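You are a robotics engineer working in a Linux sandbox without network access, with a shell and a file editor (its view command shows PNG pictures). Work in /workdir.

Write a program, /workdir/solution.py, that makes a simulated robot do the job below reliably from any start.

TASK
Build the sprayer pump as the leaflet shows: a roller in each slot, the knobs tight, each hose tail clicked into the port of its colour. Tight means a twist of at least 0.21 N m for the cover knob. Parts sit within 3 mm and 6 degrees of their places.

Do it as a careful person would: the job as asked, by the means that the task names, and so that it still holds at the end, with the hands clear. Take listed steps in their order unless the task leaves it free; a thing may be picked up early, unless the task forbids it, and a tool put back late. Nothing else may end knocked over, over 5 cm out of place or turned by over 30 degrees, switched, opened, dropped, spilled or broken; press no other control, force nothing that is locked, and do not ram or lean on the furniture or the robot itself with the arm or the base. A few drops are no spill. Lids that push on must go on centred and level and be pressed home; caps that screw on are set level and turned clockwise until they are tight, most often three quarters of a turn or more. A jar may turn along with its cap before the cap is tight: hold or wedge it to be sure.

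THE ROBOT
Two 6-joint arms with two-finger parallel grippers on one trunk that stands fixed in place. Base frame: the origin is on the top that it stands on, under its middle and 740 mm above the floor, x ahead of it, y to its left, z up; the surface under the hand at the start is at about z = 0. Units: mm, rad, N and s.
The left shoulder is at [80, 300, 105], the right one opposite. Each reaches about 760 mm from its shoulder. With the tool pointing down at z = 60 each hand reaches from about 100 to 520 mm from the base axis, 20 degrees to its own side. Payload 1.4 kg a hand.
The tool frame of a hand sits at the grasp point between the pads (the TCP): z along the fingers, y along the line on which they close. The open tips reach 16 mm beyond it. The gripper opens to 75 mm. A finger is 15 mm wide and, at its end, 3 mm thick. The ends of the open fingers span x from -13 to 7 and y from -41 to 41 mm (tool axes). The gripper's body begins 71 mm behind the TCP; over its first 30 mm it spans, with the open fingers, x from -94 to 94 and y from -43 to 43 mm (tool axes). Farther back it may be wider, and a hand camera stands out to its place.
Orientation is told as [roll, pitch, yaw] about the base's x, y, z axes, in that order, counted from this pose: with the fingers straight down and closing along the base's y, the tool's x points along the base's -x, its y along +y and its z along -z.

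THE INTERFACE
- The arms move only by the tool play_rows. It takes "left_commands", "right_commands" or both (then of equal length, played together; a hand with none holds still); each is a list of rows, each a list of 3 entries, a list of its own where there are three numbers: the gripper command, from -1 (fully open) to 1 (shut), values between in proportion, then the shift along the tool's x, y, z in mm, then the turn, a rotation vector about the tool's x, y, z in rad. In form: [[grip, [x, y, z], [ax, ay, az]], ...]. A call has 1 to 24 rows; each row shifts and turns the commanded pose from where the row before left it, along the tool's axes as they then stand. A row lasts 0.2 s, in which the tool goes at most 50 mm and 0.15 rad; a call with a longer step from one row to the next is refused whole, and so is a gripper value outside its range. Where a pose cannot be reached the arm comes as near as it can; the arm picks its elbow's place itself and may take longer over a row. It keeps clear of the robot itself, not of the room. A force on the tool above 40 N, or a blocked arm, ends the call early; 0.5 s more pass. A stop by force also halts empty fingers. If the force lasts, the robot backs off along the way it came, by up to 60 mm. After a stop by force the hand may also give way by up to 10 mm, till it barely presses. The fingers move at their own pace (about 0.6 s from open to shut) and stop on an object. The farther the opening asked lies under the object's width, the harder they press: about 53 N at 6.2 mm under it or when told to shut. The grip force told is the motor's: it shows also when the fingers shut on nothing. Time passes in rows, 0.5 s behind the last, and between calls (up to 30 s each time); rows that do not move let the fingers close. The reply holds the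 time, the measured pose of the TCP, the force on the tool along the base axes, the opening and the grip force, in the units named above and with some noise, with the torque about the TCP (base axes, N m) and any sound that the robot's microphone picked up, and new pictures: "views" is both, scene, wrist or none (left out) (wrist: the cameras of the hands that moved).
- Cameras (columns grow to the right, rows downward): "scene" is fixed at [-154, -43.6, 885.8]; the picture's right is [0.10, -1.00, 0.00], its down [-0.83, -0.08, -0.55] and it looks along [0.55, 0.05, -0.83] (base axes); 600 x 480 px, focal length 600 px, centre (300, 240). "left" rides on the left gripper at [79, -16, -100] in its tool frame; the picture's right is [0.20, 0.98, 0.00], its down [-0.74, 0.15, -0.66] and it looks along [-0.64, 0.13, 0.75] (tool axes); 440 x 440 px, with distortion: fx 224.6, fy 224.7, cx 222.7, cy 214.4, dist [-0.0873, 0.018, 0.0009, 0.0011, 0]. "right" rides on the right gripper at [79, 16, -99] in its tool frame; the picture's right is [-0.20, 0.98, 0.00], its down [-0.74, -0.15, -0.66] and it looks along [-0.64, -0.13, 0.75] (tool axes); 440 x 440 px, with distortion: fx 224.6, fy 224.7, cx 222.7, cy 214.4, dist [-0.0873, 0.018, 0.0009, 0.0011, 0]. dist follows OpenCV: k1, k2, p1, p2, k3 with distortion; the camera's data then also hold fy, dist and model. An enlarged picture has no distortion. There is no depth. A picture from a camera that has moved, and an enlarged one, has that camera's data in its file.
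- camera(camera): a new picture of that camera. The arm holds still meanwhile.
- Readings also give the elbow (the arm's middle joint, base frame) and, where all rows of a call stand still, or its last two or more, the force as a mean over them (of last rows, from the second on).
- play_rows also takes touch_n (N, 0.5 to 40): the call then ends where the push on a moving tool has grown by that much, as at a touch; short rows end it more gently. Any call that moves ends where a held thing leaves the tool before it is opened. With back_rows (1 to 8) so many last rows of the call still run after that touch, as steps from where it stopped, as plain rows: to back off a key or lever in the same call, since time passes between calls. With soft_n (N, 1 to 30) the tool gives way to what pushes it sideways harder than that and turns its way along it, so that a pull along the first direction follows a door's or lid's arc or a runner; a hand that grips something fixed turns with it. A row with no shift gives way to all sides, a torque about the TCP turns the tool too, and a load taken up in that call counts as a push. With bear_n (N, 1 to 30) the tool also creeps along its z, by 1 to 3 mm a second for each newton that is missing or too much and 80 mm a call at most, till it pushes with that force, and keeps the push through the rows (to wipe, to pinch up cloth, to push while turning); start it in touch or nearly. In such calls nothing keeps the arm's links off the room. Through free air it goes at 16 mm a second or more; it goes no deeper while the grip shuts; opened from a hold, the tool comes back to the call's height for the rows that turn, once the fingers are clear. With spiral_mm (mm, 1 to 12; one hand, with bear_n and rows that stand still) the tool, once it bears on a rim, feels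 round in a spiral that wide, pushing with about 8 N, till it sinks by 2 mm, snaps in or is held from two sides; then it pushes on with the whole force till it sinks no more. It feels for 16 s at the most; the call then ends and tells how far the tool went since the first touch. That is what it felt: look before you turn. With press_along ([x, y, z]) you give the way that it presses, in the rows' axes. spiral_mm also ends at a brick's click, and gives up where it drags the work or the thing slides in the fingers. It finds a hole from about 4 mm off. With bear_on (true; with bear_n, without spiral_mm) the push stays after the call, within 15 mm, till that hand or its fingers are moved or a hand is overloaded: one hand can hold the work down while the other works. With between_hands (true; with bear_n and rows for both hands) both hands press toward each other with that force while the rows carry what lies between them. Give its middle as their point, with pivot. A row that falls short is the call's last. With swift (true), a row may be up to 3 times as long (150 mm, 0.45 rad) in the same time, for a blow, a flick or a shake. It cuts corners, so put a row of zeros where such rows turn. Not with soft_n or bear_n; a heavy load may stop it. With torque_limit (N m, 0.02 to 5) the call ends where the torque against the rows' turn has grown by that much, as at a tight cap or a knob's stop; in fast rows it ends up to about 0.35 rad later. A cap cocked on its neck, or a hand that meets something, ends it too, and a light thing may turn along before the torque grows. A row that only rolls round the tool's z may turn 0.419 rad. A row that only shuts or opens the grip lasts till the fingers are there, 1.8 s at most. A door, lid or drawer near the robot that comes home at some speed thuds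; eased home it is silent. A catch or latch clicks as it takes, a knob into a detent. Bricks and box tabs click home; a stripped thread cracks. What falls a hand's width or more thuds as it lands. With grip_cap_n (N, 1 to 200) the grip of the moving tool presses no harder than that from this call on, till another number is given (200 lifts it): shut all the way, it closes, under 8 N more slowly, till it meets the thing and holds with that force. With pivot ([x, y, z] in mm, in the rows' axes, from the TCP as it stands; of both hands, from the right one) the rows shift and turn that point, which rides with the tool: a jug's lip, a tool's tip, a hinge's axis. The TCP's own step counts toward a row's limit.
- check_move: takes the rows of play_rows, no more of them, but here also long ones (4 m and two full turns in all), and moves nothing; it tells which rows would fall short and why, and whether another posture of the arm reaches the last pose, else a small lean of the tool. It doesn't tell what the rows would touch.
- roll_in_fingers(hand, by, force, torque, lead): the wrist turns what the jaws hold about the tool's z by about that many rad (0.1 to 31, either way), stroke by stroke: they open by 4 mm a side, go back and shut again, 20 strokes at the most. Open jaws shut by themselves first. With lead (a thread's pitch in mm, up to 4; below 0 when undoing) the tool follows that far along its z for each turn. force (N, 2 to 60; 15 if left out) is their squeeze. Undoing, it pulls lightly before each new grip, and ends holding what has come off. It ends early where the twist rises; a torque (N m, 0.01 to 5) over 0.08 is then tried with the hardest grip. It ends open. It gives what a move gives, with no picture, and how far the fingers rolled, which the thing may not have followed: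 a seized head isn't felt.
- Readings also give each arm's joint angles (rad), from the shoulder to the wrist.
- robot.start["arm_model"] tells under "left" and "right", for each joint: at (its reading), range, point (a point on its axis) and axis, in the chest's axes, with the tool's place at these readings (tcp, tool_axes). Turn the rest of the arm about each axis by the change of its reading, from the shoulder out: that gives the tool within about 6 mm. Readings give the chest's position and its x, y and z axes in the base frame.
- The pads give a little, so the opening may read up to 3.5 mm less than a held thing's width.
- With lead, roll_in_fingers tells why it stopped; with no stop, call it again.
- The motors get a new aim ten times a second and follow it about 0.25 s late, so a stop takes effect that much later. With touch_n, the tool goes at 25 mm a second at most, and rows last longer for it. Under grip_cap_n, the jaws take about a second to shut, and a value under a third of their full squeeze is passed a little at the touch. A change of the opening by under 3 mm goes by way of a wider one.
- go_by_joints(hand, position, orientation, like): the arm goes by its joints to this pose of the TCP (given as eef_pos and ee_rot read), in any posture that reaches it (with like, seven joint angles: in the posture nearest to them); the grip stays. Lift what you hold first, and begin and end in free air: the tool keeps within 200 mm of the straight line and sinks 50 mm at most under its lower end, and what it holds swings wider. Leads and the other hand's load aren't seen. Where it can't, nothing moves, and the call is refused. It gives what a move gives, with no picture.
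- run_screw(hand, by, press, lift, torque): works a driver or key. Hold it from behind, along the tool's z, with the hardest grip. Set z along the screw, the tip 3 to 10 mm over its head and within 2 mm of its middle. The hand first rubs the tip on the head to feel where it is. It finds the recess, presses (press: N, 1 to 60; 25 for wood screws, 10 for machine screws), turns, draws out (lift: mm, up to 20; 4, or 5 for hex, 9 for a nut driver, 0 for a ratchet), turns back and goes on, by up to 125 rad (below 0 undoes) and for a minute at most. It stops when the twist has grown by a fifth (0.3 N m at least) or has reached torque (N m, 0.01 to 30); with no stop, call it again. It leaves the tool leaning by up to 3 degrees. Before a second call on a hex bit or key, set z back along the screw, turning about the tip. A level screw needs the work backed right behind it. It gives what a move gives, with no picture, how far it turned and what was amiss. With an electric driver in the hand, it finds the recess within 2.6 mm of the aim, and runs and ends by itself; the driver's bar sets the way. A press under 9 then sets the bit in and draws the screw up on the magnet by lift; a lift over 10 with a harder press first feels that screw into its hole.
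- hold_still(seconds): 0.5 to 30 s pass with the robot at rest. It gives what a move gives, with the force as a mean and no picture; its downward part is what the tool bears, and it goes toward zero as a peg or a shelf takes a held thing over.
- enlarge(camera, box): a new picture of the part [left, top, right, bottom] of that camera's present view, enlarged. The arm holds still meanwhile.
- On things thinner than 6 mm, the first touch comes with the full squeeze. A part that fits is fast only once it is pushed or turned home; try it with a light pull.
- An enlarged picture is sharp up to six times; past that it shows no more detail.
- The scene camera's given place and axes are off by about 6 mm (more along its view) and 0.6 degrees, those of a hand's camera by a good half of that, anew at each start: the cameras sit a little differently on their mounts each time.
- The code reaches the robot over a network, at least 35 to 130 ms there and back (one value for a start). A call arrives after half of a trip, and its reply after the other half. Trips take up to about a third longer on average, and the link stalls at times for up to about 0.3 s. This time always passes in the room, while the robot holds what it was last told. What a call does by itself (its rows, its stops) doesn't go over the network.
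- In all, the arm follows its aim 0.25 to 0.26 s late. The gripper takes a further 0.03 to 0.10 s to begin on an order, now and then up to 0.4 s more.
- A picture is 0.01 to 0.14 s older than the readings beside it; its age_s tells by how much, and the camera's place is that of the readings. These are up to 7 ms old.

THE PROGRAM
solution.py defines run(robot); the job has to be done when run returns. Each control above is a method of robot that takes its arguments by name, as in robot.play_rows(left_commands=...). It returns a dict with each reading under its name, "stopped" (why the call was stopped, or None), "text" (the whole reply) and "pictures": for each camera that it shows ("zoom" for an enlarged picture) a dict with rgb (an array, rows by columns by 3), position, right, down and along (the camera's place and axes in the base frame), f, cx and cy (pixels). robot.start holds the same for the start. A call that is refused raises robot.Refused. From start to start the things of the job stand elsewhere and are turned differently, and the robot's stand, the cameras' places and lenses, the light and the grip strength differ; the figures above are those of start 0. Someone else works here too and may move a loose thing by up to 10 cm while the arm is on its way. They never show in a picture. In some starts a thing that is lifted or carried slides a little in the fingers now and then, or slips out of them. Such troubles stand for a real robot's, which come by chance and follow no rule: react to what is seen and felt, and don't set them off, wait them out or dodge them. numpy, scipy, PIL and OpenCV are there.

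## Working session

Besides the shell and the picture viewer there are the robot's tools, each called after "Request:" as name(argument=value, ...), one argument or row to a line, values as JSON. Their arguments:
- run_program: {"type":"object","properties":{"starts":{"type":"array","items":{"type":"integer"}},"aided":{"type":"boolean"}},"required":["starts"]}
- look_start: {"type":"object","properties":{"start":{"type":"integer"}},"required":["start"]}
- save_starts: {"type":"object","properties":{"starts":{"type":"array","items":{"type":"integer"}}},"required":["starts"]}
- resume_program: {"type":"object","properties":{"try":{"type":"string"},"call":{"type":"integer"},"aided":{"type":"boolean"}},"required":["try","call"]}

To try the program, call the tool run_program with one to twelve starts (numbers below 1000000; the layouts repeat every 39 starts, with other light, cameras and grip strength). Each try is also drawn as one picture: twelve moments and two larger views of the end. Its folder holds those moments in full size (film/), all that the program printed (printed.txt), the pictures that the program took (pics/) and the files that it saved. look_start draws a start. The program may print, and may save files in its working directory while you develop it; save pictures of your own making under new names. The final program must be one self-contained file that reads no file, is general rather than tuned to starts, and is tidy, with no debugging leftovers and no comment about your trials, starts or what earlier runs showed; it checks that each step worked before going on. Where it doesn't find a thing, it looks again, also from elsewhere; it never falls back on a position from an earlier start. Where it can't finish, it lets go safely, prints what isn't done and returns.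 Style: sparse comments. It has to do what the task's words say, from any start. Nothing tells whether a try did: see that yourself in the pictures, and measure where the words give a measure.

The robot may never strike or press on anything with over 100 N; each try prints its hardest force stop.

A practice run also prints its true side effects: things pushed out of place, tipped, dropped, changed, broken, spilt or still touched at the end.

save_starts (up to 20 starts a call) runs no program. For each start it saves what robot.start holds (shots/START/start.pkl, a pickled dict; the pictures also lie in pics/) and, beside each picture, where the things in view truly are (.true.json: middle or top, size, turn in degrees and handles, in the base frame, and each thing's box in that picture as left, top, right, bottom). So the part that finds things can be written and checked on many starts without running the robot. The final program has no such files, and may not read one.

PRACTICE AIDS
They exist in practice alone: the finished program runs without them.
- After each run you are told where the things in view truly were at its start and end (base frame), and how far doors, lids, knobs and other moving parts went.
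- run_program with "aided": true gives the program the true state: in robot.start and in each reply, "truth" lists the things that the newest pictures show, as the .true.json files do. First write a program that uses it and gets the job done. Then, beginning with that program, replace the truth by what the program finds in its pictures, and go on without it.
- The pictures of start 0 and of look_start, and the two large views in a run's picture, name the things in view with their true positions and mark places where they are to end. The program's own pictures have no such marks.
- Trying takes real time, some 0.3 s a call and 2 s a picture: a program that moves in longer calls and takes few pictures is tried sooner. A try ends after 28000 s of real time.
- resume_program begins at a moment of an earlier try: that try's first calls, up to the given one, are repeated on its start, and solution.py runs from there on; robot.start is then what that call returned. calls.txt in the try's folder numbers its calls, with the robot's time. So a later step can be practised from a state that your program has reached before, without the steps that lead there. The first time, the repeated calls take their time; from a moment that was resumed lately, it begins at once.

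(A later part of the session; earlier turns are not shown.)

Request:
run_program(
  starts=[0,1,2,3,4,5,6,7,8,9,10,11],
  aided=true,
)

```text
start 0: the program ran to its end; ended at 1366 s after 975 calls; force stops 0; side effects: none; picture: runs/025_start0/film.png
truly, at the start (base frame, mm): rotor middle [537.0, 134.0, 60.0], turned -135.0 degrees; roller middle [527.0, 258.0, 30.0], turned -135.0 degrees; roller middle [491.0, 223.0, 30.0], turned -135.0 degrees; roller middle [456.0, 187.0, 30.0], turned -135.0 degrees; roller middle [490.0, 295.0, 30.0], turned -135.0 degrees; roller middle [455.0, 260.0, 30.0], turned -135.0 degrees; roller middle [419.0, 224.0, 30.0], turned -135.0 degrees; pump cover middle [261.0, -140.0, 39.0], turned -135.0 degrees; bearing middle [329.0, 166.0, 24.0], turned -135.0 degrees; cover knob middle [202.0, -4.0, 26.0], turned -135.0 degrees; cover knob middle [158.0, -47.0, 26.0], turned -135.0 degrees; cover knob middle [114.0, -91.0, 26.0], turned -135.0 degrees; green hose tail middle [279.0, 117.0, 43.0], turned -135.0 degrees; red hose tail middle [237.0, 74.0, 43.0], turned -135.0 degrees; lid middle [315.0, -428.0, 173.0], turned -135.0 degrees; spray can middle [315.0, -428.0, 89.0], turned -135.0 degrees
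truly, at the end (base frame, mm): rotor middle [361.0, 50.0, 70.0], turned -135.0 degrees; roller middle [367.0, 27.0, 50.0], turned 154.0 degrees; roller middle [378.0, 67.0, 50.0], turned -81.0 degrees; roller middle [344.0, 33.0, 50.0], turned 124.0 degrees; roller middle [337.0, 57.0, 50.0], turned 83.0 degrees; roller middle [355.0, 73.0, 50.0], turned -54.0 degrees; pump cover middle [370.0, 40.0, 79.0], turned -135.0 degrees; bearing middle [361.0, 50.0, 86.0], turned -149.0 degrees; cover knob middle [403.0, 8.0, 88.0], turned -73.0 degrees; cover knob middle [378.0, 100.0, 88.0], turned -25.0 degrees; cover knob middle [311.0, 33.0, 88.0], turned -39.0 degrees; green hose tail middle [425.0, 107.0, 69.0], turned -135.0 degrees; red hose tail middle [303.0, -14.0, 69.0], turned -134.0 degrees; lid middle [315.0, -428.0, 173.0], turned -135.0 degrees; spray can middle [315.0, -428.0, 89.0], turned -135.0 degrees; ear defenders middle [159.0, -499.0, 41.0], turned -155.0 degrees
knob 3: it is no longer where it was
The pump is built.

start 1: the program ran to its end; ended at 437 s after 337 calls; force stops 0; side effects: none; picture: runs/025_start1/film.png
truly, at the start (base frame, mm): rotor middle [537.0, 134.0, 60.0], turned -135.0 degrees; roller middle [527.0, 258.0, 30.0], turned -135.0 degrees; roller middle [491.0, 223.0, 30.0], turned -135.0 degrees; roller middle [456.0, 187.0, 30.0], turned -135.0 degrees; roller middle [490.0, 295.0, 30.0], turned -135.0 degrees; roller middle [455.0, 260.0, 30.0], turned -135.0 degrees; roller middle [419.0, 224.0, 30.0], turned -135.0 degrees; pump cover middle [261.0, -140.0, 39.0], turned -135.0 degrees; bearing middle [329.0, 166.0, 24.0], turned -135.0 degrees; cover knob middle [202.0, -4.0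, 26.0], turned -135.0 degrees; cover knob middle [158.0, -47.0, 26.0], turned -135.0 degrees; cover knob middle [114.0, -91.0, 26.0], turned -135.0 degrees; green hose tail middle [279.0, 117.0, 43.0], turned -135.0 degrees; lid middle [315.0, -428.0, 173.0], turned -135.0 degrees; spray can middle [315.0, -428.0, 89.0], turned -135.0 degrees; ear defenders middle [159.0, -499.0, 41.0], turned -155.0 degrees
truly, at the end (base frame, mm): rotor middle [361.0, 49.0, 70.0], turned -136.0 degrees; roller middle [527.0, 258.0, 30.0], turned -135.0 degrees; roller middle [378.0, 66.0, 50.0], turned -105.0 degrees; roller middle [355.0, 72.0, 50.0], turned -45.0 degrees; roller middle [367.0, 26.0, 50.0], turned 160.0 degrees; roller middle [344.0, 33.0, 50.0], turned 112.0 degrees; roller middle [338.0, 56.0, 50.0], turned 78.0 degrees; pump cover middle [261.0, -140.0, 39.0], turned -135.0 degrees; bearing middle [329.0, 166.0, 24.0], turned -135.0 degrees; cover knob middle [202.0, -4.0, 26.0], turned -135.0 degrees; cover knob middle [158.0, -47.0, 26.0], turned -135.0 degrees; cover knob middle [114.0, -91.0, 26.0], turned -135.0 degrees; green hose tail middle [279.0, 117.0, 43.0], turned -135.0 degrees; lid middle [315.0, -428.0, 173.0], turned -135.0 degrees; spray can middle [315.0, -428.0, 89.0], turned -135.0 degrees; pump body middle [370.0, 40.0, 49.0], turned -135.0 degrees
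roller 6: there is no way to hold it
roller 6: there is no way to hold it
roller 6: there is no way to hold it
roller 6: there is no way to hold it
Stopped: gave up on the roller 6
Not done: roller 6, cover, bearing, knob 1, knob 2, knob 3, green hose tail, red hose tail

start 2: the program ran to its end; ended at 237 s after 216 calls; force stops 0; side effects: none; picture: runs/025_start2/film.png
truly, at the start (base frame, mm): rotor middle [537.0, 134.0, 60.0], turned -135.0 degrees; roller middle [527.0, 258.0, 30.0], turned -135.0 degrees; roller middle [491.0, 223.0, 30.0], turned -135.0 degrees; roller middle [456.0, 187.0, 30.0], turned -135.0 degrees; roller middle [490.0, 295.0, 30.0], turned -135.0 degrees; roller middle [455.0, 260.0, 30.0], turned -135.0 degrees; roller middle [419.0, 224.0, 30.0], turned -135.0 degrees; pump cover middle [261.0, -140.0, 39.0], turned -135.0 degrees; bearing middle [329.0, 166.0, 24.0], turned -135.0 degrees; cover knob middle [202.0, -4.0, 26.0], turned -135.0 degrees; cover knob middle [158.0, -47.0, 26.0], turned -135.0 degrees; cover knob middle [114.0, -91.0, 26.0], turned -135.0 degrees; green hose tail middle [279.0, 117.0, 43.0], turned -135.0 degrees; red hose tail middle [237.0, 74.0, 43.0], turned -135.0 degrees; lid middle [315.0, -428.0, 173.0], turned -135.0 degrees; spray can middle [315.0, -428.0, 89.0], turned -135.0 degrees
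truly, at the end (base frame, mm): rotor middle [606.0, 89.0, 30.0], turned -148.0 degrees; roller middle [527.0, 258.0, 30.0], turned -135.0 degrees; roller middle [491.0, 223.0, 30.0], turned -135.0 degrees; roller middle [456.0, 187.0, 30.0], turned -135.0 degrees; roller middle [490.0, 295.0, 30.0], turned -135.0 degrees; roller middle [455.0, 260.0, 30.0], turned -135.0 degrees; roller middle [419.0, 224.0, 30.0], turned -135.0 degrees; pump cover middle [260.0, -140.0, 39.0], turned -135.0 degrees; bearing middle [329.0, 166.0, 24.0], turned -135.0 degrees; cover knob middle [201.0, -3.0, 26.0], turned -135.0 degrees; cover knob middle [158.0, -47.0, 26.0], turned -135.0 degrees; cover knob middle [114.0, -91.0, 26.0], turned -135.0 degrees; green hose tail middle [279.0, 117.0, 43.0], turned -135.0 degrees; red hose tail middle [237.0, 74.0, 43.0], turned -135.0 degrees; lid middle [315.0, -428.0, 173.0], turned -135.0 degrees; spray can middle [315.0, -428.0, 89.0], turned -135.0 degrees
rotor: it would not go in
Stopped: it slipped out of the fingers
Not done: rotor, roller 1, roller 2, roller 3, roller 4, roller 5, roller 6, cover, bearing, knob 1, knob 2, knob 3, green hose tail, red hose tail

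start 3: the program ran to its end; ended at 457 s after 386 calls; force stops 0; side effects: none; picture: runs/025_start3/film.png
truly, at the start (base frame, mm): rotor middle [537.0, 134.0, 60.0], turned -135.0 degrees; roller middle [527.0, 258.0, 30.0], turned -135.0 degrees; roller middle [491.0, 223.0, 30.0], turned -135.0 degrees; roller middle [456.0, 187.0, 30.0], turned -135.0 degrees; roller middle [490.0, 295.0, 30.0], turned -135.0 degrees; roller middle [455.0, 260.0, 30.0], turned -135.0 degrees; roller middle [419.0, 224.0, 30.0], turned -135.0 degrees; pump cover middle [261.0, -140.0, 39.0], turned -135.0 degrees; bearing middle [329.0, 166.0, 24.0], turned -135.0 degrees; cover knob middle [202.0, -4.0, 26.0], turned -135.0 degrees; cover knob middle [158.0, -47.0, 26.0], turned -135.0 degrees; cover knob middle [114.0, -91.0, 26.0], turned -135.0 degrees; green hose tail middle [279.0, 117.0, 43.0], turned -135.0 degrees; red hose tail middle [237.0, 74.0, 43.0], turned -135.0 degrees; lid middle [315.0, -428.0, 173.0], turned -135.0 degrees; spray can middle [315.0, -428.0, 89.0], turned -135.0 degrees
truly, at the end (base frame, mm): rotor middle [361.0, 49.0, 70.0], turned -136.0 degrees; roller middle [527.0, 258.0, 30.0], turned -135.0 degrees; roller middle [383.0, 43.0, 50.0], turned -145.0 degrees; roller middle [378.0, 66.0, 50.0], turned -84.0 degrees; roller middle [344.0, 33.0, 50.0], turned -19.0 degrees; roller middle [338.0, 56.0, 50.0], turned 39.0 degrees; roller middle [355.0, 72.0, 50.0], turned -58.0 degrees; pump cover middle [261.0, -140.0, 39.0], turned -135.0 degrees; bearing middle [329.0, 166.0, 24.0], turned -135.0 degrees; cover knob middle [202.0, -4.0, 26.0], turned -135.0 degrees; cover knob middle [158.0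, -47.0, 26.0], turned -135.0 degrees; cover knob middle [114.0, -91.0, 26.0], turned -135.0 degrees; green hose tail middle [279.0, 117.0, 43.0], turned -135.0 degrees; red hose tail middle [237.0, 74.0, 43.0], turned -135.0 degrees; lid middle [315.0, -428.0, 173.0], turned -135.0 degrees; spray can middle [315.0, -428.0, 89.0], turned -135.0 degrees
roller 6: there is no way to hold it
roller 6: there is no way to hold it
roller 6: there is no way to hold it
roller 6: there is no way to hold it
Stopped: gave up on the roller 6
Not done: roller 6, cover, bearing, knob 1, knob 2, knob 3, green hose tail, red hose tail

start 4: the program ran to its end; ended at 1357 s after 966 calls; force stops 0; side effects: none; picture: runs/025_start4/film.png
truly, at the start (base frame, mm): rotor middle [537.0, 134.0, 60.0], turned -135.0 degrees; roller middle [527.0, 258.0, 30.0], turned -135.0 degrees; roller middle [491.0, 223.0, 30.0], turned -135.0 degrees; roller middle [456.0, 187.0, 30.0], turned -135.0 degrees; roller middle [490.0, 295.0, 30.0], turned -135.0 degrees; roller middle [455.0, 260.0, 30.0], turned -135.0 degrees; roller middle [419.0, 224.0, 30.0], turned -135.0 degrees; pump cover middle [261.0, -140.0, 39.0], turned -135.0 degrees; bearing middle [329.0, 166.0, 24.0], turned -135.0 degrees; cover knob middle [202.0, -4.0, 26.0], turned -135.0 degrees; cover knob middle [158.0, -47.0, 26.0], turned -135.0 degrees; cover knob middle [114.0, -91.0, 26.0], turned -135.0 degrees; green hose tail middle [279.0, 117.0, 43.0], turned -135.0 degrees; red hose tail middle [237.0, 74.0, 43.0], turned -135.0 degrees; lid middle [315.0, -428.0, 173.0], turned -135.0 degrees; spray can middle [315.0, -428.0, 89.0], turned -135.0 degrees
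truly, at the end (base frame, mm): rotor middle [361.0, 50.0, 70.0], turned -135.0 degrees; roller middle [385.0, 43.0, 50.0], turned -89.0 degrees; roller middle [355.0, 73.0, 50.0], turned -50.0 degrees; roller middle [368.0, 28.0, 50.0], turned 178.0 degrees; roller middle [345.0, 33.0, 50.0], turned 135.0 degrees; roller middle [339.0, 57.0, 50.0], turned 77.0 degrees; pump cover middle [371.0, 40.0, 79.0], turned -135.0 degrees; bearing middle [361.0, 50.0, 86.0], turned -150.0 degrees; cover knob middle [403.0, 8.0, 88.0], turned -66.0 degrees; cover knob middle [379.0, 100.0, 88.0], turned -25.0 degrees; cover knob middle [311.0, 33.0, 88.0], turned -38.0 degrees; green hose tail middle [426.0, 107.0, 69.0], turned -136.0 degrees; red hose tail middle [303.0, -14.0, 69.0], turned -134.0 degrees; lid middle [315.0, -428.0, 173.0], turned -135.0 degrees; spray can middle [315.0, -428.0, 89.0], turned -135.0 degrees; pump body middle [370.0, 41.0, 49.0], turned -135.0 degrees
The pump is built.

start 5: the program ran to its end; ended at 463 s after 351 calls; force stops 0; side effects: none; picture: runs/025_start5/film.png
truly, at the start (base frame, mm): rotor middle [537.0, 134.0, 60.0], turned -135.0 degrees; roller middle [527.0, 258.0, 30.0], turned -135.0 degrees; roller middle [491.0, 223.0, 30.0], turned -135.0 degrees; roller middle [456.0, 187.0, 30.0], turned -135.0 degrees; roller middle [490.0, 295.0, 30.0], turned -135.0 degrees; roller middle [455.0, 260.0, 30.0], turned -135.0 degrees; roller middle [419.0, 224.0, 30.0], turned -135.0 degrees; pump cover middle [261.0, -140.0, 39.0], turned -135.0 degrees; bearing middle [329.0, 166.0, 24.0], turned -135.0 degrees; cover knob middle [202.0, -4.0, 26.0], turned -135.0 degrees; cover knob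 middle [158.0, -47.0, 26.0], turned -135.0 degrees; cover knob middle [114.0, -91.0, 26.0], turned -135.0 degrees; green hose tail middle [279.0, 117.0, 43.0], turned -135.0 degrees; lid middle [315.0, -428.0, 173.0], turned -135.0 degrees; spray can middle [315.0, -428.0, 89.0], turned -135.0 degrees; pump body middle [370.0, 40.0, 49.0], turned -135.0 degrees
truly, at the end (base frame, mm): rotor middle [482.0, 162.0, 59.0], turned -131.0 degrees; roller middle [527.0, 258.0, 30.0], turned -135.0 degrees; roller middle [491.0, 223.0, 30.0], turned -135.0 degrees; roller middle [456.0, 188.0, 30.0], turned -135.0 degrees; roller middle [490.0, 295.0, 30.0], turned -135.0 degrees; roller middle [455.0, 260.0, 30.0], turned -135.0 degrees; roller middle [419.0, 224.0, 30.0], turned -135.0 degrees; pump cover middle [261.0, -140.0, 39.0], turned -135.0 degrees; bearing middle [329.0, 166.0, 24.0], turned -135.0 degrees; cover knob middle [201.0, -4.0, 26.0], turned -135.0 degrees; cover knob middle [158.0, -47.0, 26.0], turned -135.0 degrees; cover knob middle [114.0, -91.0, 26.0], turned -135.0 degrees; green hose tail middle [279.0, 117.0, 43.0], turned -135.0 degrees; lid middle [315.0, -428.0, 173.0], turned -135.0 degrees; spray can middle [315.0, -428.0, 89.0], turned -135.0 degrees; pump body middle [370.0, 40.0, 49.0], turned -135.0 degrees
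rotor: it would not go in
rotor: it was not found
rotor: it was not found
rotor: it was not found
Stopped: gave up on the rotor
Not done: rotor, roller 1, roller 2, roller 3, roller 4, roller 5, roller 6, cover, bearing, knob 1, knob 2, knob 3, green hose tail, red hose tail

start 6: the program ran to its end; ended at 1414 s after 970 calls; force stops 0; side effects: none; picture: runs/025_start6/film.png
truly, at the start (base frame, mm): rotor middle [537.0, 134.0, 60.0], turned -135.0 degrees; roller middle [527.0, 258.0, 30.0], turned -135.0 degrees; roller middle [491.0, 223.0, 30.0], turned -135.0 degrees; roller middle [456.0, 187.0, 30.0], turned -135.0 degrees; roller middle [490.0, 295.0, 30.0], turned -135.0 degrees; roller middle [455.0, 260.0, 30.0], turned -135.0 degrees; roller middle [419.0, 224.0, 30.0], turned -135.0 degrees; pump cover middle [261.0, -140.0, 39.0], turned -135.0 degrees; bearing middle [329.0, 166.0, 24.0], turned -135.0 degrees; cover knob middle [202.0, -4.0, 26.0], turned -135.0 degrees; cover knob middle [158.0, -47.0, 26.0], turned -135.0 degrees; cover knob middle [114.0, -91.0, 26.0], turned -135.0 degrees; green hose tail middle [279.0, 117.0, 43.0], turned -135.0 degrees; red hose tail middle [237.0, 74.0, 43.0], turned -135.0 degrees; lid middle [315.0, -428.0, 173.0], turned -135.0 degrees; spray can middle [315.0, -428.0, 89.0], turned -135.0 degrees
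truly, at the end (base frame, mm): rotor middle [361.0, 50.0, 70.0], turned -134.0 degrees; roller middle [386.0, 43.0, 50.0], turned -92.0 degrees; roller middle [355.0, 73.0, 50.0], turned -53.0 degrees; roller middle [368.0, 27.0, 50.0], turned -179.0 degrees; roller middle [345.0, 33.0, 50.0], turned 138.0 degrees; roller middle [338.0, 56.0, 50.0], turned 77.0 degrees; pump cover middle [371.0, 40.0, 79.0], turned -135.0 degrees; bearing middle [361.0, 50.0, 86.0], turned -149.0 degrees; cover knob middle [403.0, 7.0, 88.0], turned -65.0 degrees; cover knob middle [379.0, 100.0, 88.0], turned -22.0 degrees; cover knob middle [311.0, 32.0, 88.0], turned -31.0 degrees; green hose tail middle [425.0, 107.0, 69.0], turned -135.0 degrees; red hose tail middle [303.0, -14.0, 69.0], turned -135.0 degrees; lid middle [315.0, -428.0, 173.0], turned -135.0 degrees; spray can middle [315.0, -428.0, 89.0], turned -135.0 degrees; pump body middle [370.0, 41.0, 49.0], turned -135.0 degrees
The pump is built.

start 7: the program ran to its end; ended at 1337 s after 945 calls; force stops 0; side effects: none; picture: runs/025_start7/film.png
truly, at the start (base frame, mm): rotor middle [537.0, 134.0, 60.0], turned -135.0 degrees; roller middle [527.0, 258.0, 30.0], turned -135.0 degrees; roller middle [491.0, 223.0, 30.0], turned -135.0 degrees; roller middle [456.0, 187.0, 30.0], turned -135.0 degrees; roller middle [490.0, 295.0, 30.0], turned -135.0 degrees; roller middle [455.0, 260.0, 30.0], turned -135.0 degrees; roller middle [419.0, 224.0, 30.0], turned -135.0 degrees; pump cover middle [261.0, -140.0, 39.0], turned -135.0 degrees; bearing middle [329.0, 166.0, 24.0], turned -135.0 degrees; cover knob middle [202.0, -4.0, 26.0], turned -135.0 degrees; cover knob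 middle [158.0, -47.0, 26.0], turned -135.0 degrees; cover knob middle [114.0, -91.0, 26.0], turned -135.0 degrees; green hose tail middle [279.0, 117.0, 43.0], turned -135.0 degrees; red hose tail middle [237.0, 74.0, 43.0], turned -135.0 degrees; lid middle [315.0, -428.0, 173.0], turned -135.0 degrees; spray can middle [315.0, -428.0, 89.0], turned -135.0 degrees
truly, at the end (base frame, mm): rotor middle [361.0, 50.0, 70.0], turned -135.0 degrees; roller middle [384.0, 45.0, 50.0], turned -154.0 degrees; roller middle [378.0, 66.0, 50.0], turned -109.0 degrees; roller middle [355.0, 74.0, 50.0], turned -50.0 degrees; roller middle [367.0, 27.0, 50.0], turned 171.0 degrees; roller middle [344.0, 34.0, 50.0], turned 129.0 degrees; roller middle [338.0, 56.0, 50.0], turned 83.0 degrees; pump cover middle [371.0, 41.0, 79.0], turned -135.0 degrees; bearing middle [361.0, 50.0, 86.0], turned -146.0 degrees; cover knob middle [403.0, 8.0, 88.0], turned -73.0 degrees; cover knob middle [379.0, 100.0, 88.0], turned -25.0 degrees; cover knob middle [311.0, 33.0, 88.0], turned -30.0 degrees; green hose tail middle [425.0, 107.0, 69.0], turned -135.0 degrees; red hose tail middle [304.0, -14.0, 69.0], turned -134.0 degrees; lid middle [315.0, -428.0, 173.0], turned -135.0 degrees; spray can middle [315.0, -428.0, 89.0], turned -135.0 degrees
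The pump is built.

start 8: the program ran to its end; ended at 1449 s after 1027 calls; force stops 0; side effects: none; picture: runs/025_start8/film.png
truly, at the start (base frame, mm): rotor middle [537.0, 134.0, 60.0], turned -135.0 degrees; roller middle [527.0, 258.0, 30.0], turned -135.0 degrees; roller middle [491.0, 223.0, 30.0], turned -135.0 degrees; roller middle [456.0, 187.0, 30.0], turned -135.0 degrees; roller middle [490.0, 295.0, 30.0], turned -135.0 degrees; roller middle [455.0, 260.0, 30.0], turned -135.0 degrees; roller middle [419.0, 224.0, 30.0], turned -135.0 degrees; pump cover middle [261.0, -140.0, 39.0], turned -135.0 degrees; bearing middle [329.0, 166.0, 24.0], turned -135.0 degrees; cover knob middle [202.0, -4.0, 26.0], turned -135.0 degrees; cover knob middle [158.0, -47.0, 26.0], turned -135.0 degrees; cover knob middle [114.0, -91.0, 26.0], turned -135.0 degrees; green hose tail middle [279.0, 117.0, 43.0], turned -135.0 degrees; red hose tail middle [237.0, 74.0, 43.0], turned -135.0 degrees; lid middle [315.0, -428.0, 173.0], turned -135.0 degrees; spray can middle [315.0, -428.0, 89.0], turned -135.0 degrees
truly, at the end (base frame, mm): rotor middle [360.0, 50.0, 70.0], turned -135.0 degrees; roller middle [382.0, 44.0, 50.0], turned -150.0 degrees; roller middle [354.0, 73.0, 50.0], turned -47.0 degrees; roller middle [366.0, 27.0, 50.0], turned 178.0 degrees; roller middle [343.0, 33.0, 50.0], turned 130.0 degrees; roller middle [338.0, 57.0, 50.0], turned 77.0 degrees; pump cover middle [370.0, 40.0, 79.0], turned -135.0 degrees; bearing middle [360.0, 50.0, 86.0], turned -147.0 degrees; cover knob middle [403.0, 8.0, 88.0], turned -72.0 degrees; cover knob middle [378.0, 100.0, 88.0], turned -25.0 degrees; cover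 knob middle [311.0, 32.0, 88.0], turned -34.0 degrees; green hose tail middle [425.0, 107.0, 69.0], turned -135.0 degrees; red hose tail middle [303.0, -14.0, 69.0], turned -134.0 degrees; lid middle [315.0, -428.0, 173.0], turned -135.0 degrees; spray can middle [315.0, -428.0, 89.0], turned -135.0 degrees; pump body middle [370.0, 41.0, 49.0], turned -135.0 degrees
knob 1: it is no longer where it was
knob 1: it is no longer where it was
knob 1: it is no longer where it was
The pump is built.

start 9: the program ran to its end; ended at 1435 s after 1021 calls; force stops 0; side effects: none; picture: runs/025_start9/film.png
truly, at the start (base frame, mm): rotor middle [537.0, 134.0, 60.0], turned -135.0 degrees; roller middle [527.0, 258.0, 30.0], turned -135.0 degrees; roller middle [491.0, 223.0, 30.0], turned -135.0 degrees; roller middle [456.0, 187.0, 30.0], turned -135.0 degrees; roller middle [490.0, 295.0, 30.0], turned -135.0 degrees; roller middle [455.0, 260.0, 30.0], turned -135.0 degrees; roller middle [419.0, 224.0, 30.0], turned -135.0 degrees; pump cover middle [261.0, -140.0, 39.0], turned -135.0 degrees; bearing middle [329.0, 166.0, 24.0], turned -135.0 degrees; cover knob middle [202.0, -4.0, 26.0], turned -135.0 degrees; cover knob middle [158.0, -47.0, 26.0], turned -135.0 degrees; cover knob middle [114.0, -91.0, 26.0], turned -135.0 degrees; green hose tail middle [279.0, 117.0, 43.0], turned -135.0 degrees; red hose tail middle [237.0, 74.0, 43.0], turned -135.0 degrees; lid middle [315.0, -428.0, 173.0], turned -135.0 degrees; spray can middle [315.0, -428.0, 89.0], turned -135.0 degrees
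truly, at the end (base frame, mm): rotor middle [361.0, 50.0, 70.0], turned -135.0 degrees; roller middle [368.0, 26.0, 50.0], turned 158.0 degrees; roller middle [378.0, 66.0, 50.0], turned -105.0 degrees; roller middle [345.0, 32.0, 50.0], turned 121.0 degrees; roller middle [339.0, 55.0, 50.0], turned 80.0 degrees; roller middle [355.0, 72.0, 50.0], turned -58.0 degrees; pump cover middle [371.0, 40.0, 79.0], turned -135.0 degrees; bearing middle [361.0, 49.0, 86.0], turned -156.0 degrees; cover knob middle [403.0, 7.0, 88.0], turned -72.0 degrees; cover knob middle [379.0, 99.0, 88.0], turned -31.0 degrees; cover knob middle [311.0, 32.0, 88.0], turned -35.0 degrees; green hose tail middle [426.0, 107.0, 69.0], turned -135.0 degrees; red hose tail middle [304.0, -15.0, 69.0], turned -134.0 degrees; lid middle [315.0, -428.0, 173.0], turned -135.0 degrees; spray can middle [315.0, -428.0, 89.0], turned -135.0 degrees; ear defenders middle [159.0, -499.0, 41.0], turned -155.0 degrees
bearing: it is no longer where it was
The pump is built.

start 10: the program ran to its end; ended at 1418 s after 996 calls; force stops 0; side effects: none; picture: runs/025_start10/film.png
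truly, at the start (base frame, mm): rotor middle [537.0, 134.0, 60.0], turned -135.0 degrees; roller middle [527.0, 258.0, 30.0], turned -135.0 degrees; roller middle [491.0, 223.0, 30.0], turned -135.0 degrees; roller middle [456.0, 187.0, 30.0], turned -135.0 degrees; roller middle [490.0, 295.0, 30.0], turned -135.0 degrees; roller middle [455.0, 260.0, 30.0], turned -135.0 degrees; roller middle [419.0, 224.0, 30.0], turned -135.0 degrees; pump cover middle [261.0, -140.0, 39.0], turned -135.0 degrees; bearing middle [329.0, 166.0, 24.0], turned -135.0 degrees; cover knob middle [202.0, -4.0, 26.0], turned -135.0 degrees; cover knob middle [158.0, -47.0, 26.0], turned -135.0 degrees; cover knob middle [114.0, -91.0, 26.0], turned -135.0 degrees; green hose tail middle [279.0, 117.0, 43.0], turned -135.0 degrees; red hose tail middle [237.0, 74.0, 43.0], turned -135.0 degrees; lid middle [315.0, -428.0, 173.0], turned -135.0 degrees; spray can middle [315.0, -428.0, 89.0], turned -135.0 degrees
truly, at the end (base frame, mm): rotor middle [361.0, 50.0, 70.0], turned -135.0 degrees; roller middle [367.0, 27.0, 50.0], turned 103.0 degrees; roller middle [379.0, 69.0, 50.0], turned -90.0 degrees; roller middle [345.0, 33.0, 50.0], turned 135.0 degrees; roller middle [338.0, 56.0, 50.0], turned 79.0 degrees; roller middle [354.0, 72.0, 50.0], turned -54.0 degrees; pump cover middle [370.0, 40.0, 79.0], turned -136.0 degrees; bearing middle [361.0, 50.0, 86.0], turned -145.0 degrees; cover knob middle [403.0, 7.0, 88.0], turned -64.0 degrees; cover knob middle [379.0, 99.0, 88.0], turned -28.0 degrees; cover knob middle [311.0, 32.0, 88.0], turned -33.0 degrees; green hose tail middle [426.0, 107.0, 69.0], turned -136.0 degrees; red hose tail middle [303.0, -14.0, 69.0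], turned -133.0 degrees; lid middle [315.0, -428.0, 173.0], turned -135.0 degrees; spray can middle [315.0, -428.0, 89.0], turned -135.0 degrees; pump body middle [370.0, 41.0, 49.0], turned -135.0 degrees
The pump is built.

start 11: the program ran to its end; ended at 1473 s after 1104 calls; force stops 0; side effects: none; picture: runs/025_start11/film.png
truly, at the start (base frame, mm): rotor middle [537.0, 134.0, 60.0], turned -135.0 degrees; roller middle [527.0, 258.0, 30.0], turned -135.0 degrees; roller middle [491.0, 223.0, 30.0], turned -135.0 degrees; roller middle [456.0, 187.0, 30.0], turned -135.0 degrees; roller middle [490.0, 295.0, 30.0], turned -135.0 degrees; roller middle [455.0, 260.0, 30.0], turned -135.0 degrees; roller middle [419.0, 224.0, 30.0], turned -135.0 degrees; pump cover middle [261.0, -140.0, 39.0], turned -135.0 degrees; bearing middle [329.0, 166.0, 24.0], turned -135.0 degrees; cover knob middle [202.0, -4.0, 26.0], turned -135.0 degrees; cover knob middle [158.0, -47.0, 26.0], turned -135.0 degrees; cover knob middle [114.0, -91.0, 26.0], turned -135.0 degrees; green hose tail middle [279.0, 117.0, 43.0], turned -135.0 degrees; red hose tail middle [237.0, 74.0, 43.0], turned -135.0 degrees; lid middle [315.0, -428.0, 173.0], turned -135.0 degrees; spray can middle [315.0, -428.0, 89.0], turned -135.0 degrees
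truly, at the end (base frame, mm): rotor middle [361.0, 50.0, 70.0], turned -135.0 degrees; roller middle [387.0, 43.0, 50.0], turned -154.0 degrees; roller middle [378.0, 66.0, 50.0], turned -106.0 degrees; roller middle [356.0, 73.0, 50.0], turned -54.0 degrees; roller middle [367.0, 27.0, 50.0], turned 174.0 degrees; roller middle [345.0, 33.0, 50.0], turned 129.0 degrees; roller middle [338.0, 56.0, 50.0], turned 82.0 degrees; pump cover middle [371.0, 40.0, 79.0], turned -135.0 degrees; bearing middle [361.0, 50.0, 86.0], turned -144.0 degrees; cover knob middle [403.0, 7.0, 88.0], turned -88.0 degrees; cover knob middle [379.0, 99.0, 88.0], turned -23.0 degrees; cover knob middle [311.0, 32.0, 88.0], turned -31.0 degrees; green hose tail middle [425.0, 107.0, 69.0], turned -136.0 degrees; red hose tail middle [303.0, -14.0, 69.0], turned -134.0 degrees; lid middle [315.0, -428.0, 173.0], turned -135.0 degrees; spray can middle [315.0, -428.0, 89.0], turned -135.0 degrees
The pump is built.
```

```bash
cd /workdir; sed -n '/STEP rotor/,/RECOVER/p' runs/025_start2/dbg.txt | cut -c1-175 | head -75
```

```text
STEP rotor call 49 t 92 19:19:18
PLAN rotor (-186.54 60.70 106.00 yaw 0.1 lean 0.00 0.00) -> (0.00 -5.00 116.50 yaw 0.0 lean 0.00 0.00) tilt 0.42 swing -0.31 0.06 room 19.0 cpu 6.1
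  50  104.4 n19 tip  -186.3  60.5 147.1 lag   1.1  -1.5   0.4 |  -0.6  -0.1   0.7 F   4.3  -5.9  -2.1 Tz 0.09 s0 -1.0 w 37.8 0.0  
  fit v25 rotor (-185.49 60.19 106.85 yaw -0.0 lean 0.07 -0.43) d [0.05 -1.50 0.85 | 0.43 0.07 -0.11] share 0.97 n 155
  52  106.0 n3  tip  -187.5  63.3 117.4 lag  -1.6   2.6   2.3 |   0.6   0.5   0.6 F   5.4 -10.4  -5.1 Tz 0.03 s0 -0.2 w 37.8 0.0  
  53  106.8 n1  tip  -187.2  61.4 114.7 lag  -1.4   0.8  -0.4 |  -0.0   0.1   0.4 F   6.3  -8.4  -4.9 Tz 0.06 s0 -0.2 w 37.8 0.1  
  54  107.7 n1  tip  -185.0  58.3 110.2 lag   0.6  -2.0  -4.7 |  -0.8  -0.2   0.3 F  -2.5   6.6   1.0 Tz 0.03 s0 -0.2 w 37.8 0.1  
  55  108.5 n1  tip  -185.8  61.7 115.9 lag  -0.0   1.1   0.8 |   0.1   0.2   0.2 F   2.1  -4.2  -4.0 Tz 0.07 s0 0.2 w 37.8 0.1  
  56  109.2 n1  tip  -185.9  60.7 114.6 lag  -0.1   0.1  -0.4 |  -0.1   0.1   0.2 F  -4.9  11.1   3.8 Tz 0.03 s0 1.0 w 37.8 0.0  
  fit v26 rotor (-185.54 60.59 107.56 yaw 0.1 lean 0.04 -0.21) d [-0.04 -0.55 0.71 | 0.21 0.04 0.12] share 0.95 n 151
  58  110.8 n4  tip  -183.5  54.9  76.8 lag   2.0  -5.4  -0.7 |  -1.1  -0.5   0.1 F  -4.1   7.4   3.3 Tz 0.05 s0 1.0 w 37.8 0.0  
  59  111.7 n1  tip  -186.3  61.8  80.6 lag  -0.7   1.1   3.0 |   0.1   0.2   0.1 F  -2.7   4.9   1.6 Tz 0.07 s0 0.2 w 37.8 0.0  
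  60  112.5 n1  tip  -185.2  59.9  76.6 lag   0.4  -0.7  -0.9 |  -0.2  -0.1   0.1 F  -0.7   1.4   0.1 Tz 0.07 s0 0.2 w 37.8 0.0  
  fit v27 rotor (-185.57 60.21 108.15 yaw 0.2 lean 0.07 -0.10) d [-0.03 -0.38 0.58 | 0.10 0.07 0.07] share 0.97 n 153
  62  114.0 n3  tip  -184.6  59.9  75.8 lag   0.9  -0.6  -1.7 |  -0.4  -0.0  -0.0 F  -6.1   9.1   5.1 Tz 0.04 s0 1.0 w 15.5 59.6  
  63  115.2 n3  foot -186.8  66.3  37.3 lag  -1.4   4.6  -0.3 |   1.2   0.3  -0.3 F   5.9 -12.1  -8.9 Tz 0.02 s0 0.2 w 15.3 60.5  
  fit v28 rotor (-186.47 64.45 129.81 yaw 2.4 lean 0.78 -0.44) d [-0.24 -0.10 0.52 | -0.65 0.42 2.56] share 0.25 n 32
  fit v28 rotor (-179.27 62.63 132.17 yaw -0.7 lean 2.47 -17.85) d [-0.28 1.02 0.86 | 0.02 -0.04 -0.91] share 0.26 n 34
  fit v28 rotor (-180.95 71.92 129.59 yaw 1.6 lean 1.17 -1.07) d [0.43 -0.36 0.19 | -0.01 0.79 1.71] share 0.23 n 30
  fit v28 rotor (-181.32 68.59 132.04 yaw 2.3 lean 1.55 -8.42) d [-0.22 0.26 0.95 | -1.17 0.10 2.38] share 0.20 n 26
  hold (tool frame) top [-13.1    0.25 -12.78] foot [23.97  0.36 71.42] vs plan [-0.28 0.19 1.62 | 0.29 0.11 0.01]
  RET pick None
  65  119.4 n16 foot  -1.8  -1.6  81.3 lag  -1.4   2.5   2.7 |   0.6   0.3  -0.4 F  -1.4   1.4   6.9 Tz -0.11 s0 1.0 w 15.3 60.5  
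  66  120.2 n1  foot  -2.5   3.4  80.3 lag  -1.8   6.3   1.6 |   1.6   0.6  -0.4 F  -2.7   6.0   8.2 Tz -0.10 s0 1.0 w 15.4 60.0  
  67  121.0 n1  foot  -2.3   3.7  80.4 lag  -1.4   5.8   1.6 |   2.2   0.7  -0.5 F  -1.9   6.9   7.0 Tz -0.03 s0 1.0 w 15.4 60.5  
  68  121.8 n1  foot  -1.9   2.6  81.0 lag  -0.8   3.5   2.0 |   3.1   0.9  -0.5 F  -2.2   7.5   8.0 Tz -0.10 s0 1.0 w 15.4 60.6  
  69  122.5 n1  foot  -0.6  -2.5  82.9 lag   0.8  -1.1   4.0 |   2.8   1.1  -0.6 F  -2.2   6.5   4.1 Tz 0.03 s0 1.0 w 15.5 60.4  
  70  123.3 n1  foot  -0.7  -3.3  82.9 lag   0.7  -1.8   4.0 |   2.7   1.1  -0.6 F  -1.5   6.3   5.0 Tz 0.08 s0 1.0 w 15.3 60.1  
  71  124.0 n1  foot  -0.1  -3.4  83.0 lag   1.4  -1.8   4.1 |   2.6   1.2  -0.6 F  -3.8  -3.1   0.8 Tz -0.05 s0 1.0 w 15.3 60.0  
  72  124.8 n1  foot  -0.0  -3.5  82.7 lag   1.4  -1.7   3.8 |   2.5   1.2  -0.6 F  -3.1  -2.2   5.7 Tz -0.07 s0 1.0 w 15.3 59.8  
  73  125.6 n1  foot  -0.6  -1.8  82.0 lag   1.0  -0.0   3.1 |   2.5   1.3  -0.7 F  -3.4  -5.3   6.3 Tz -0.02 s0 1.0 w 15.3 60.1  
  74  126.5 n2  foot  -4.3  12.2  76.7 lag  -1.8  10.6   7.2 |   5.0   2.0  -0.3 F  -2.9   4.8  11.6 Tz -0.01 s0 0.6 w 15.1 59.8  
  fit v29 rotor (-1.49 3.85 168.28 yaw 0.7 lean 1.19 -5.19) d [-0.35 -0.24 0.03 | 0.15 -0.79 1.03] share 0.32 n 41
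  fit v29 rotor (1.24 -10.91 164.59 yaw 0.7 lean 4.26 -21.74) d [0.09 0.55 -0.37 | 0.22 0.28 0.27] share 0.36 n 46
  fit v29 rotor (6.56 7.77 167.12 yaw 0.5 lean 1.28 -1.53) d [-0.98 4.58 -1.20 | -3.51 -0.70 0.76] share 0.30 n 44
  fit v29 rotor (1.88 -6.01 167.18 yaw 1.3 lean 4.53 -14.56) d [1.81 -0.98 0.26 | 1.17 1.52 1.00] share 0.35 n 43
  hold (tool frame) top [-13.1    0.25 -12.78] foot [23.97  0.36 71.42] vs plan [-0.28 0.19 1.62 | 0.29 0.11 0.01]
  fit v30 pump (0.14 -1.69 1.06 yaw 0.1 lean -0.05 0.06) d [0.14 -1.69 1.06 | -0.06 -0.05 0.09] share 0.09 n 20
  ERR rotor ahead 21.16 aside -2.12 z 22.20
  RET fetch 
  77  127.7 n1  foot  -3.6   9.8  79.6 lag  -1.1   6.4   9.8 |   4.9   2.0  -0.5 F  -3.8   3.1   2.0 Tz 0.02 s0 1.0 w 15.1 59.5  
  78  128.5 n1  foot  -3.1   8.8  79.1 lag  -0.5   5.4  11.8 |   4.9   2.0  -0.5 F  -4.4   7.0   9.0 Tz -0.02 s0 1.0 w 15.3 59.7  
  79  129.4 n1  foot  -2.8   8.5  79.1 lag   0.1   5.1  12.2 |   4.9   2.3  -0.6 F  -5.0   6.4   9.6 Tz -0.04 s0 1.0 w 15.3 59.5  
  80  130.2 n1  foot  -2.7   8.4  79.4 lag   0.3   4.9  12.7 |   5.0   2.4  -0.6 F  -5.1   1.5   6.6 Tz 0.00 s0 1.0 w 15.3 60.1  
  RET lower 54.87138635568219
  81  132.0 n6  foot   7.3 -17.0  92.7 lag   8.2 -14.0   1.3 |  -0.0   0.8  -1.7 F  -1.0  -8.1  -9.4 Tz -0.02 s0 1.0 w 15.3 59.7  
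  82  132.8 n1  foot   7.6 -19.1  90.1 lag   8.5 -15.6   1.8 |  -0.4   0.8  -1.7 F  -0.4   1.3  -1.6 Tz -0.04 s0 1.0 w 15.3 60.5  
  fit v31 rotor (9.17 -19.95 183.13 yaw -0.0 lean 0.88 0.51) d [0.30 -1.50 1.00 | -0.09 0.09 1.61] share 0.32 n 41
  fit v31 rotor (6.72 -17.98 186.63 yaw -0.8 lean 3.23 -14.43) d [1.62 0.75 1.30 | -2.11 0.68 0.40] share 0.36 n 39
  fit v31 rotor (8.87 -10.21 184.67 yaw -3.3 lean 1.32 -9.45) d [0.30 -0.44 0.14 | 1.38 -0.27 -1.73] share 0.35 n 38
  fit v31 rotor (19.78 -22.23 181.71 yaw -0.3 lean 1.24 8.86) d [0.43 -0.02 -0.18 | 0.06 1.33 1.47] share 0.29 n 42
  hold (tool frame) top [-13.1    0.25 -12.78] foot [23.97  0.36 71.42] vs plan [-0.28 0.19 1.62 | 0.29 0.11 0.01]
  fit v32 pump (0.80 0.52 0.41 yaw -0.1 lean -0.10 -0.14) d [0.80 0.52 0.41 | 0.14 -0.10 -0.09] share 0.72 n 142
  ERR rotor ahead 7.27 aside 0.16 z 28.93
  85  134.1 n1  foot   6.4 -13.4  85.3 lag   6.3  -9.4  -0.4 |  -1.1   0.6  -1.3 F   0.4  -8.3 -10.1 Tz -0.01 s0 -1.0 w 15.3 60.2  
  86  134.8 n1  foot   5.0 -11.0  84.3 lag   4.3  -7.1   1.1 |  -1.1   0.1  -1.1 F   2.9  -8.3  -3.7 Tz -0.01 s0 -1.0 w 15.3 59.6  
  87  135.6 n1  foot   4.2  -4.4  83.6 lag   3.3  -0.8   2.8 |  -0.8  -0.0  -1.0 F   0.6  -8.1  -2.6 Tz -0.05 s0 -1.0 w 15.3 59.8  
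  88  136.6 n1  foot   2.3  -1.4  82.9 lag   1.2   1.5   4.5 |  -0.3  -0.3  -0.6 F  -0.3  -0.8   5.2 Tz -0.08 s0 -1.0 w 15.3 60.4  
  89  137.3 n1  foot   0.8   1.9  82.3 lag  -0.3   4.0   4.7 |   0.3  -0.2  -0.4 F  -1.1   2.6   6.6 Tz -0.12 s0 -1.0 w 15.4 59.7  
  90  138.2 n1  foot   0.2   4.7  81.3 lag  -0.8   5.8   3.9 |   1.1  -0.1  -0.3 F  -0.9   6.8   6.7 Tz -0.07 s0 -1.0 w 15.2 59.8  
  91  138.9 n1  foot   0.4   5.1  81.4 lag  -0.5   5.6   4.4 |   1.6  -0.1  -0.3 F  -0.5   3.9   2.5 Tz -0.07 s0 -1.0 w 15.2 59.7  
  92  139.7 n1  foot   0.5   5.6  81.3 lag  -0.4   5.2   5.8 |   2.3  -0.0  -0.4 F  -0.4   7.2   7.0 Tz -0.07 s0 -1.0 w 15.2 59.9  
  93  140.4 n1  foot  -0.5   5.4  81.4 lag  -1.2   3.8   6.2 |   3.2   0.1  -0.3 F   0.1   8.1   6.2 Tz -0.05 s0 -1.0 w 15.2 60.0  
  94  141.2 n1  foot  -0.0   4.5  82.2 lag  -0.7   2.2   7.6 |   3.7   0.1  -0.4 F  -1.1   4.9   2.8 Tz -0.07 s0 -0.2 w 15.2 60.0  
  95  142.0 n1  foot  -0.1   4.3  82.2 lag  -0.8   1.9   9.1 |   3.8   0.1  -0.3 F  -1.0   9.0   6.9 Tz -0.08 s0 0.2 w 15.2 60.0  
  RET lower 57.25858022336672
  96  143.6 n5  foot   1.5 -20.3  95.1 lag   0.3 -16.9   1.0 |  -0.7  -0.3  -0.2 F   0.7  -8.0  -9.5 Tz -0.01 s0 -0.2 w 15.2 59.4  
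  97  144.3 n1  foot   2.0 -21.4  93.7 lag   0.9 -17.7   2.6 |  -0.9  -0.3  -0.2 F   0.3   5.8   5.3 Tz -0.03 s0 -0.2 w 15.2 60.3  
  fit v33 rotor (0.77 -19.50 186.03 yaw 0.2 lean -1.03 1.22) d [-0.60 0.62 0.40 | -0.41 -0.64 0.50] share 0.34 n 43
  fit v33 rotor (0.69 -15.16 189.90 yaw 1.0 lean 1.53 -12.39) d [-0.50 3.23 -0.11 | -3.75 -0.22 1.01] share 0.40 n 42
  fit v33 rotor (2.29 -14.05 188.84 yaw -0.2 lean 0.07 -7.50) d [-0.41 -0.55 1.14 | -0.19 -0.62 0.10] share 0.34 n 39
  fit v33 rotor (12.71 -28.25 187.05 yaw -1.9 lean -1.43 5.86) d [0.89 -3.85 0.61 | 3.46 0.11 -1.71] share 0.32 n 47
  hold (tool frame) top [-13.1    0.25 -12.78] foot [23.97  0.36 71.42] vs plan [-0.28 0.19 1.62 | 0.29 0.11 0.01]
  fit v34 pump (-1.22 -0.18 -0.23 yaw 0.1 lean -0.01 -0.04) d [-2.02 -0.70 -0.63 | -0.09 0.09 0.15] share 0.68 n 134
  ERR rotor ahead 11.44 aside 0.82 z 27.76
```

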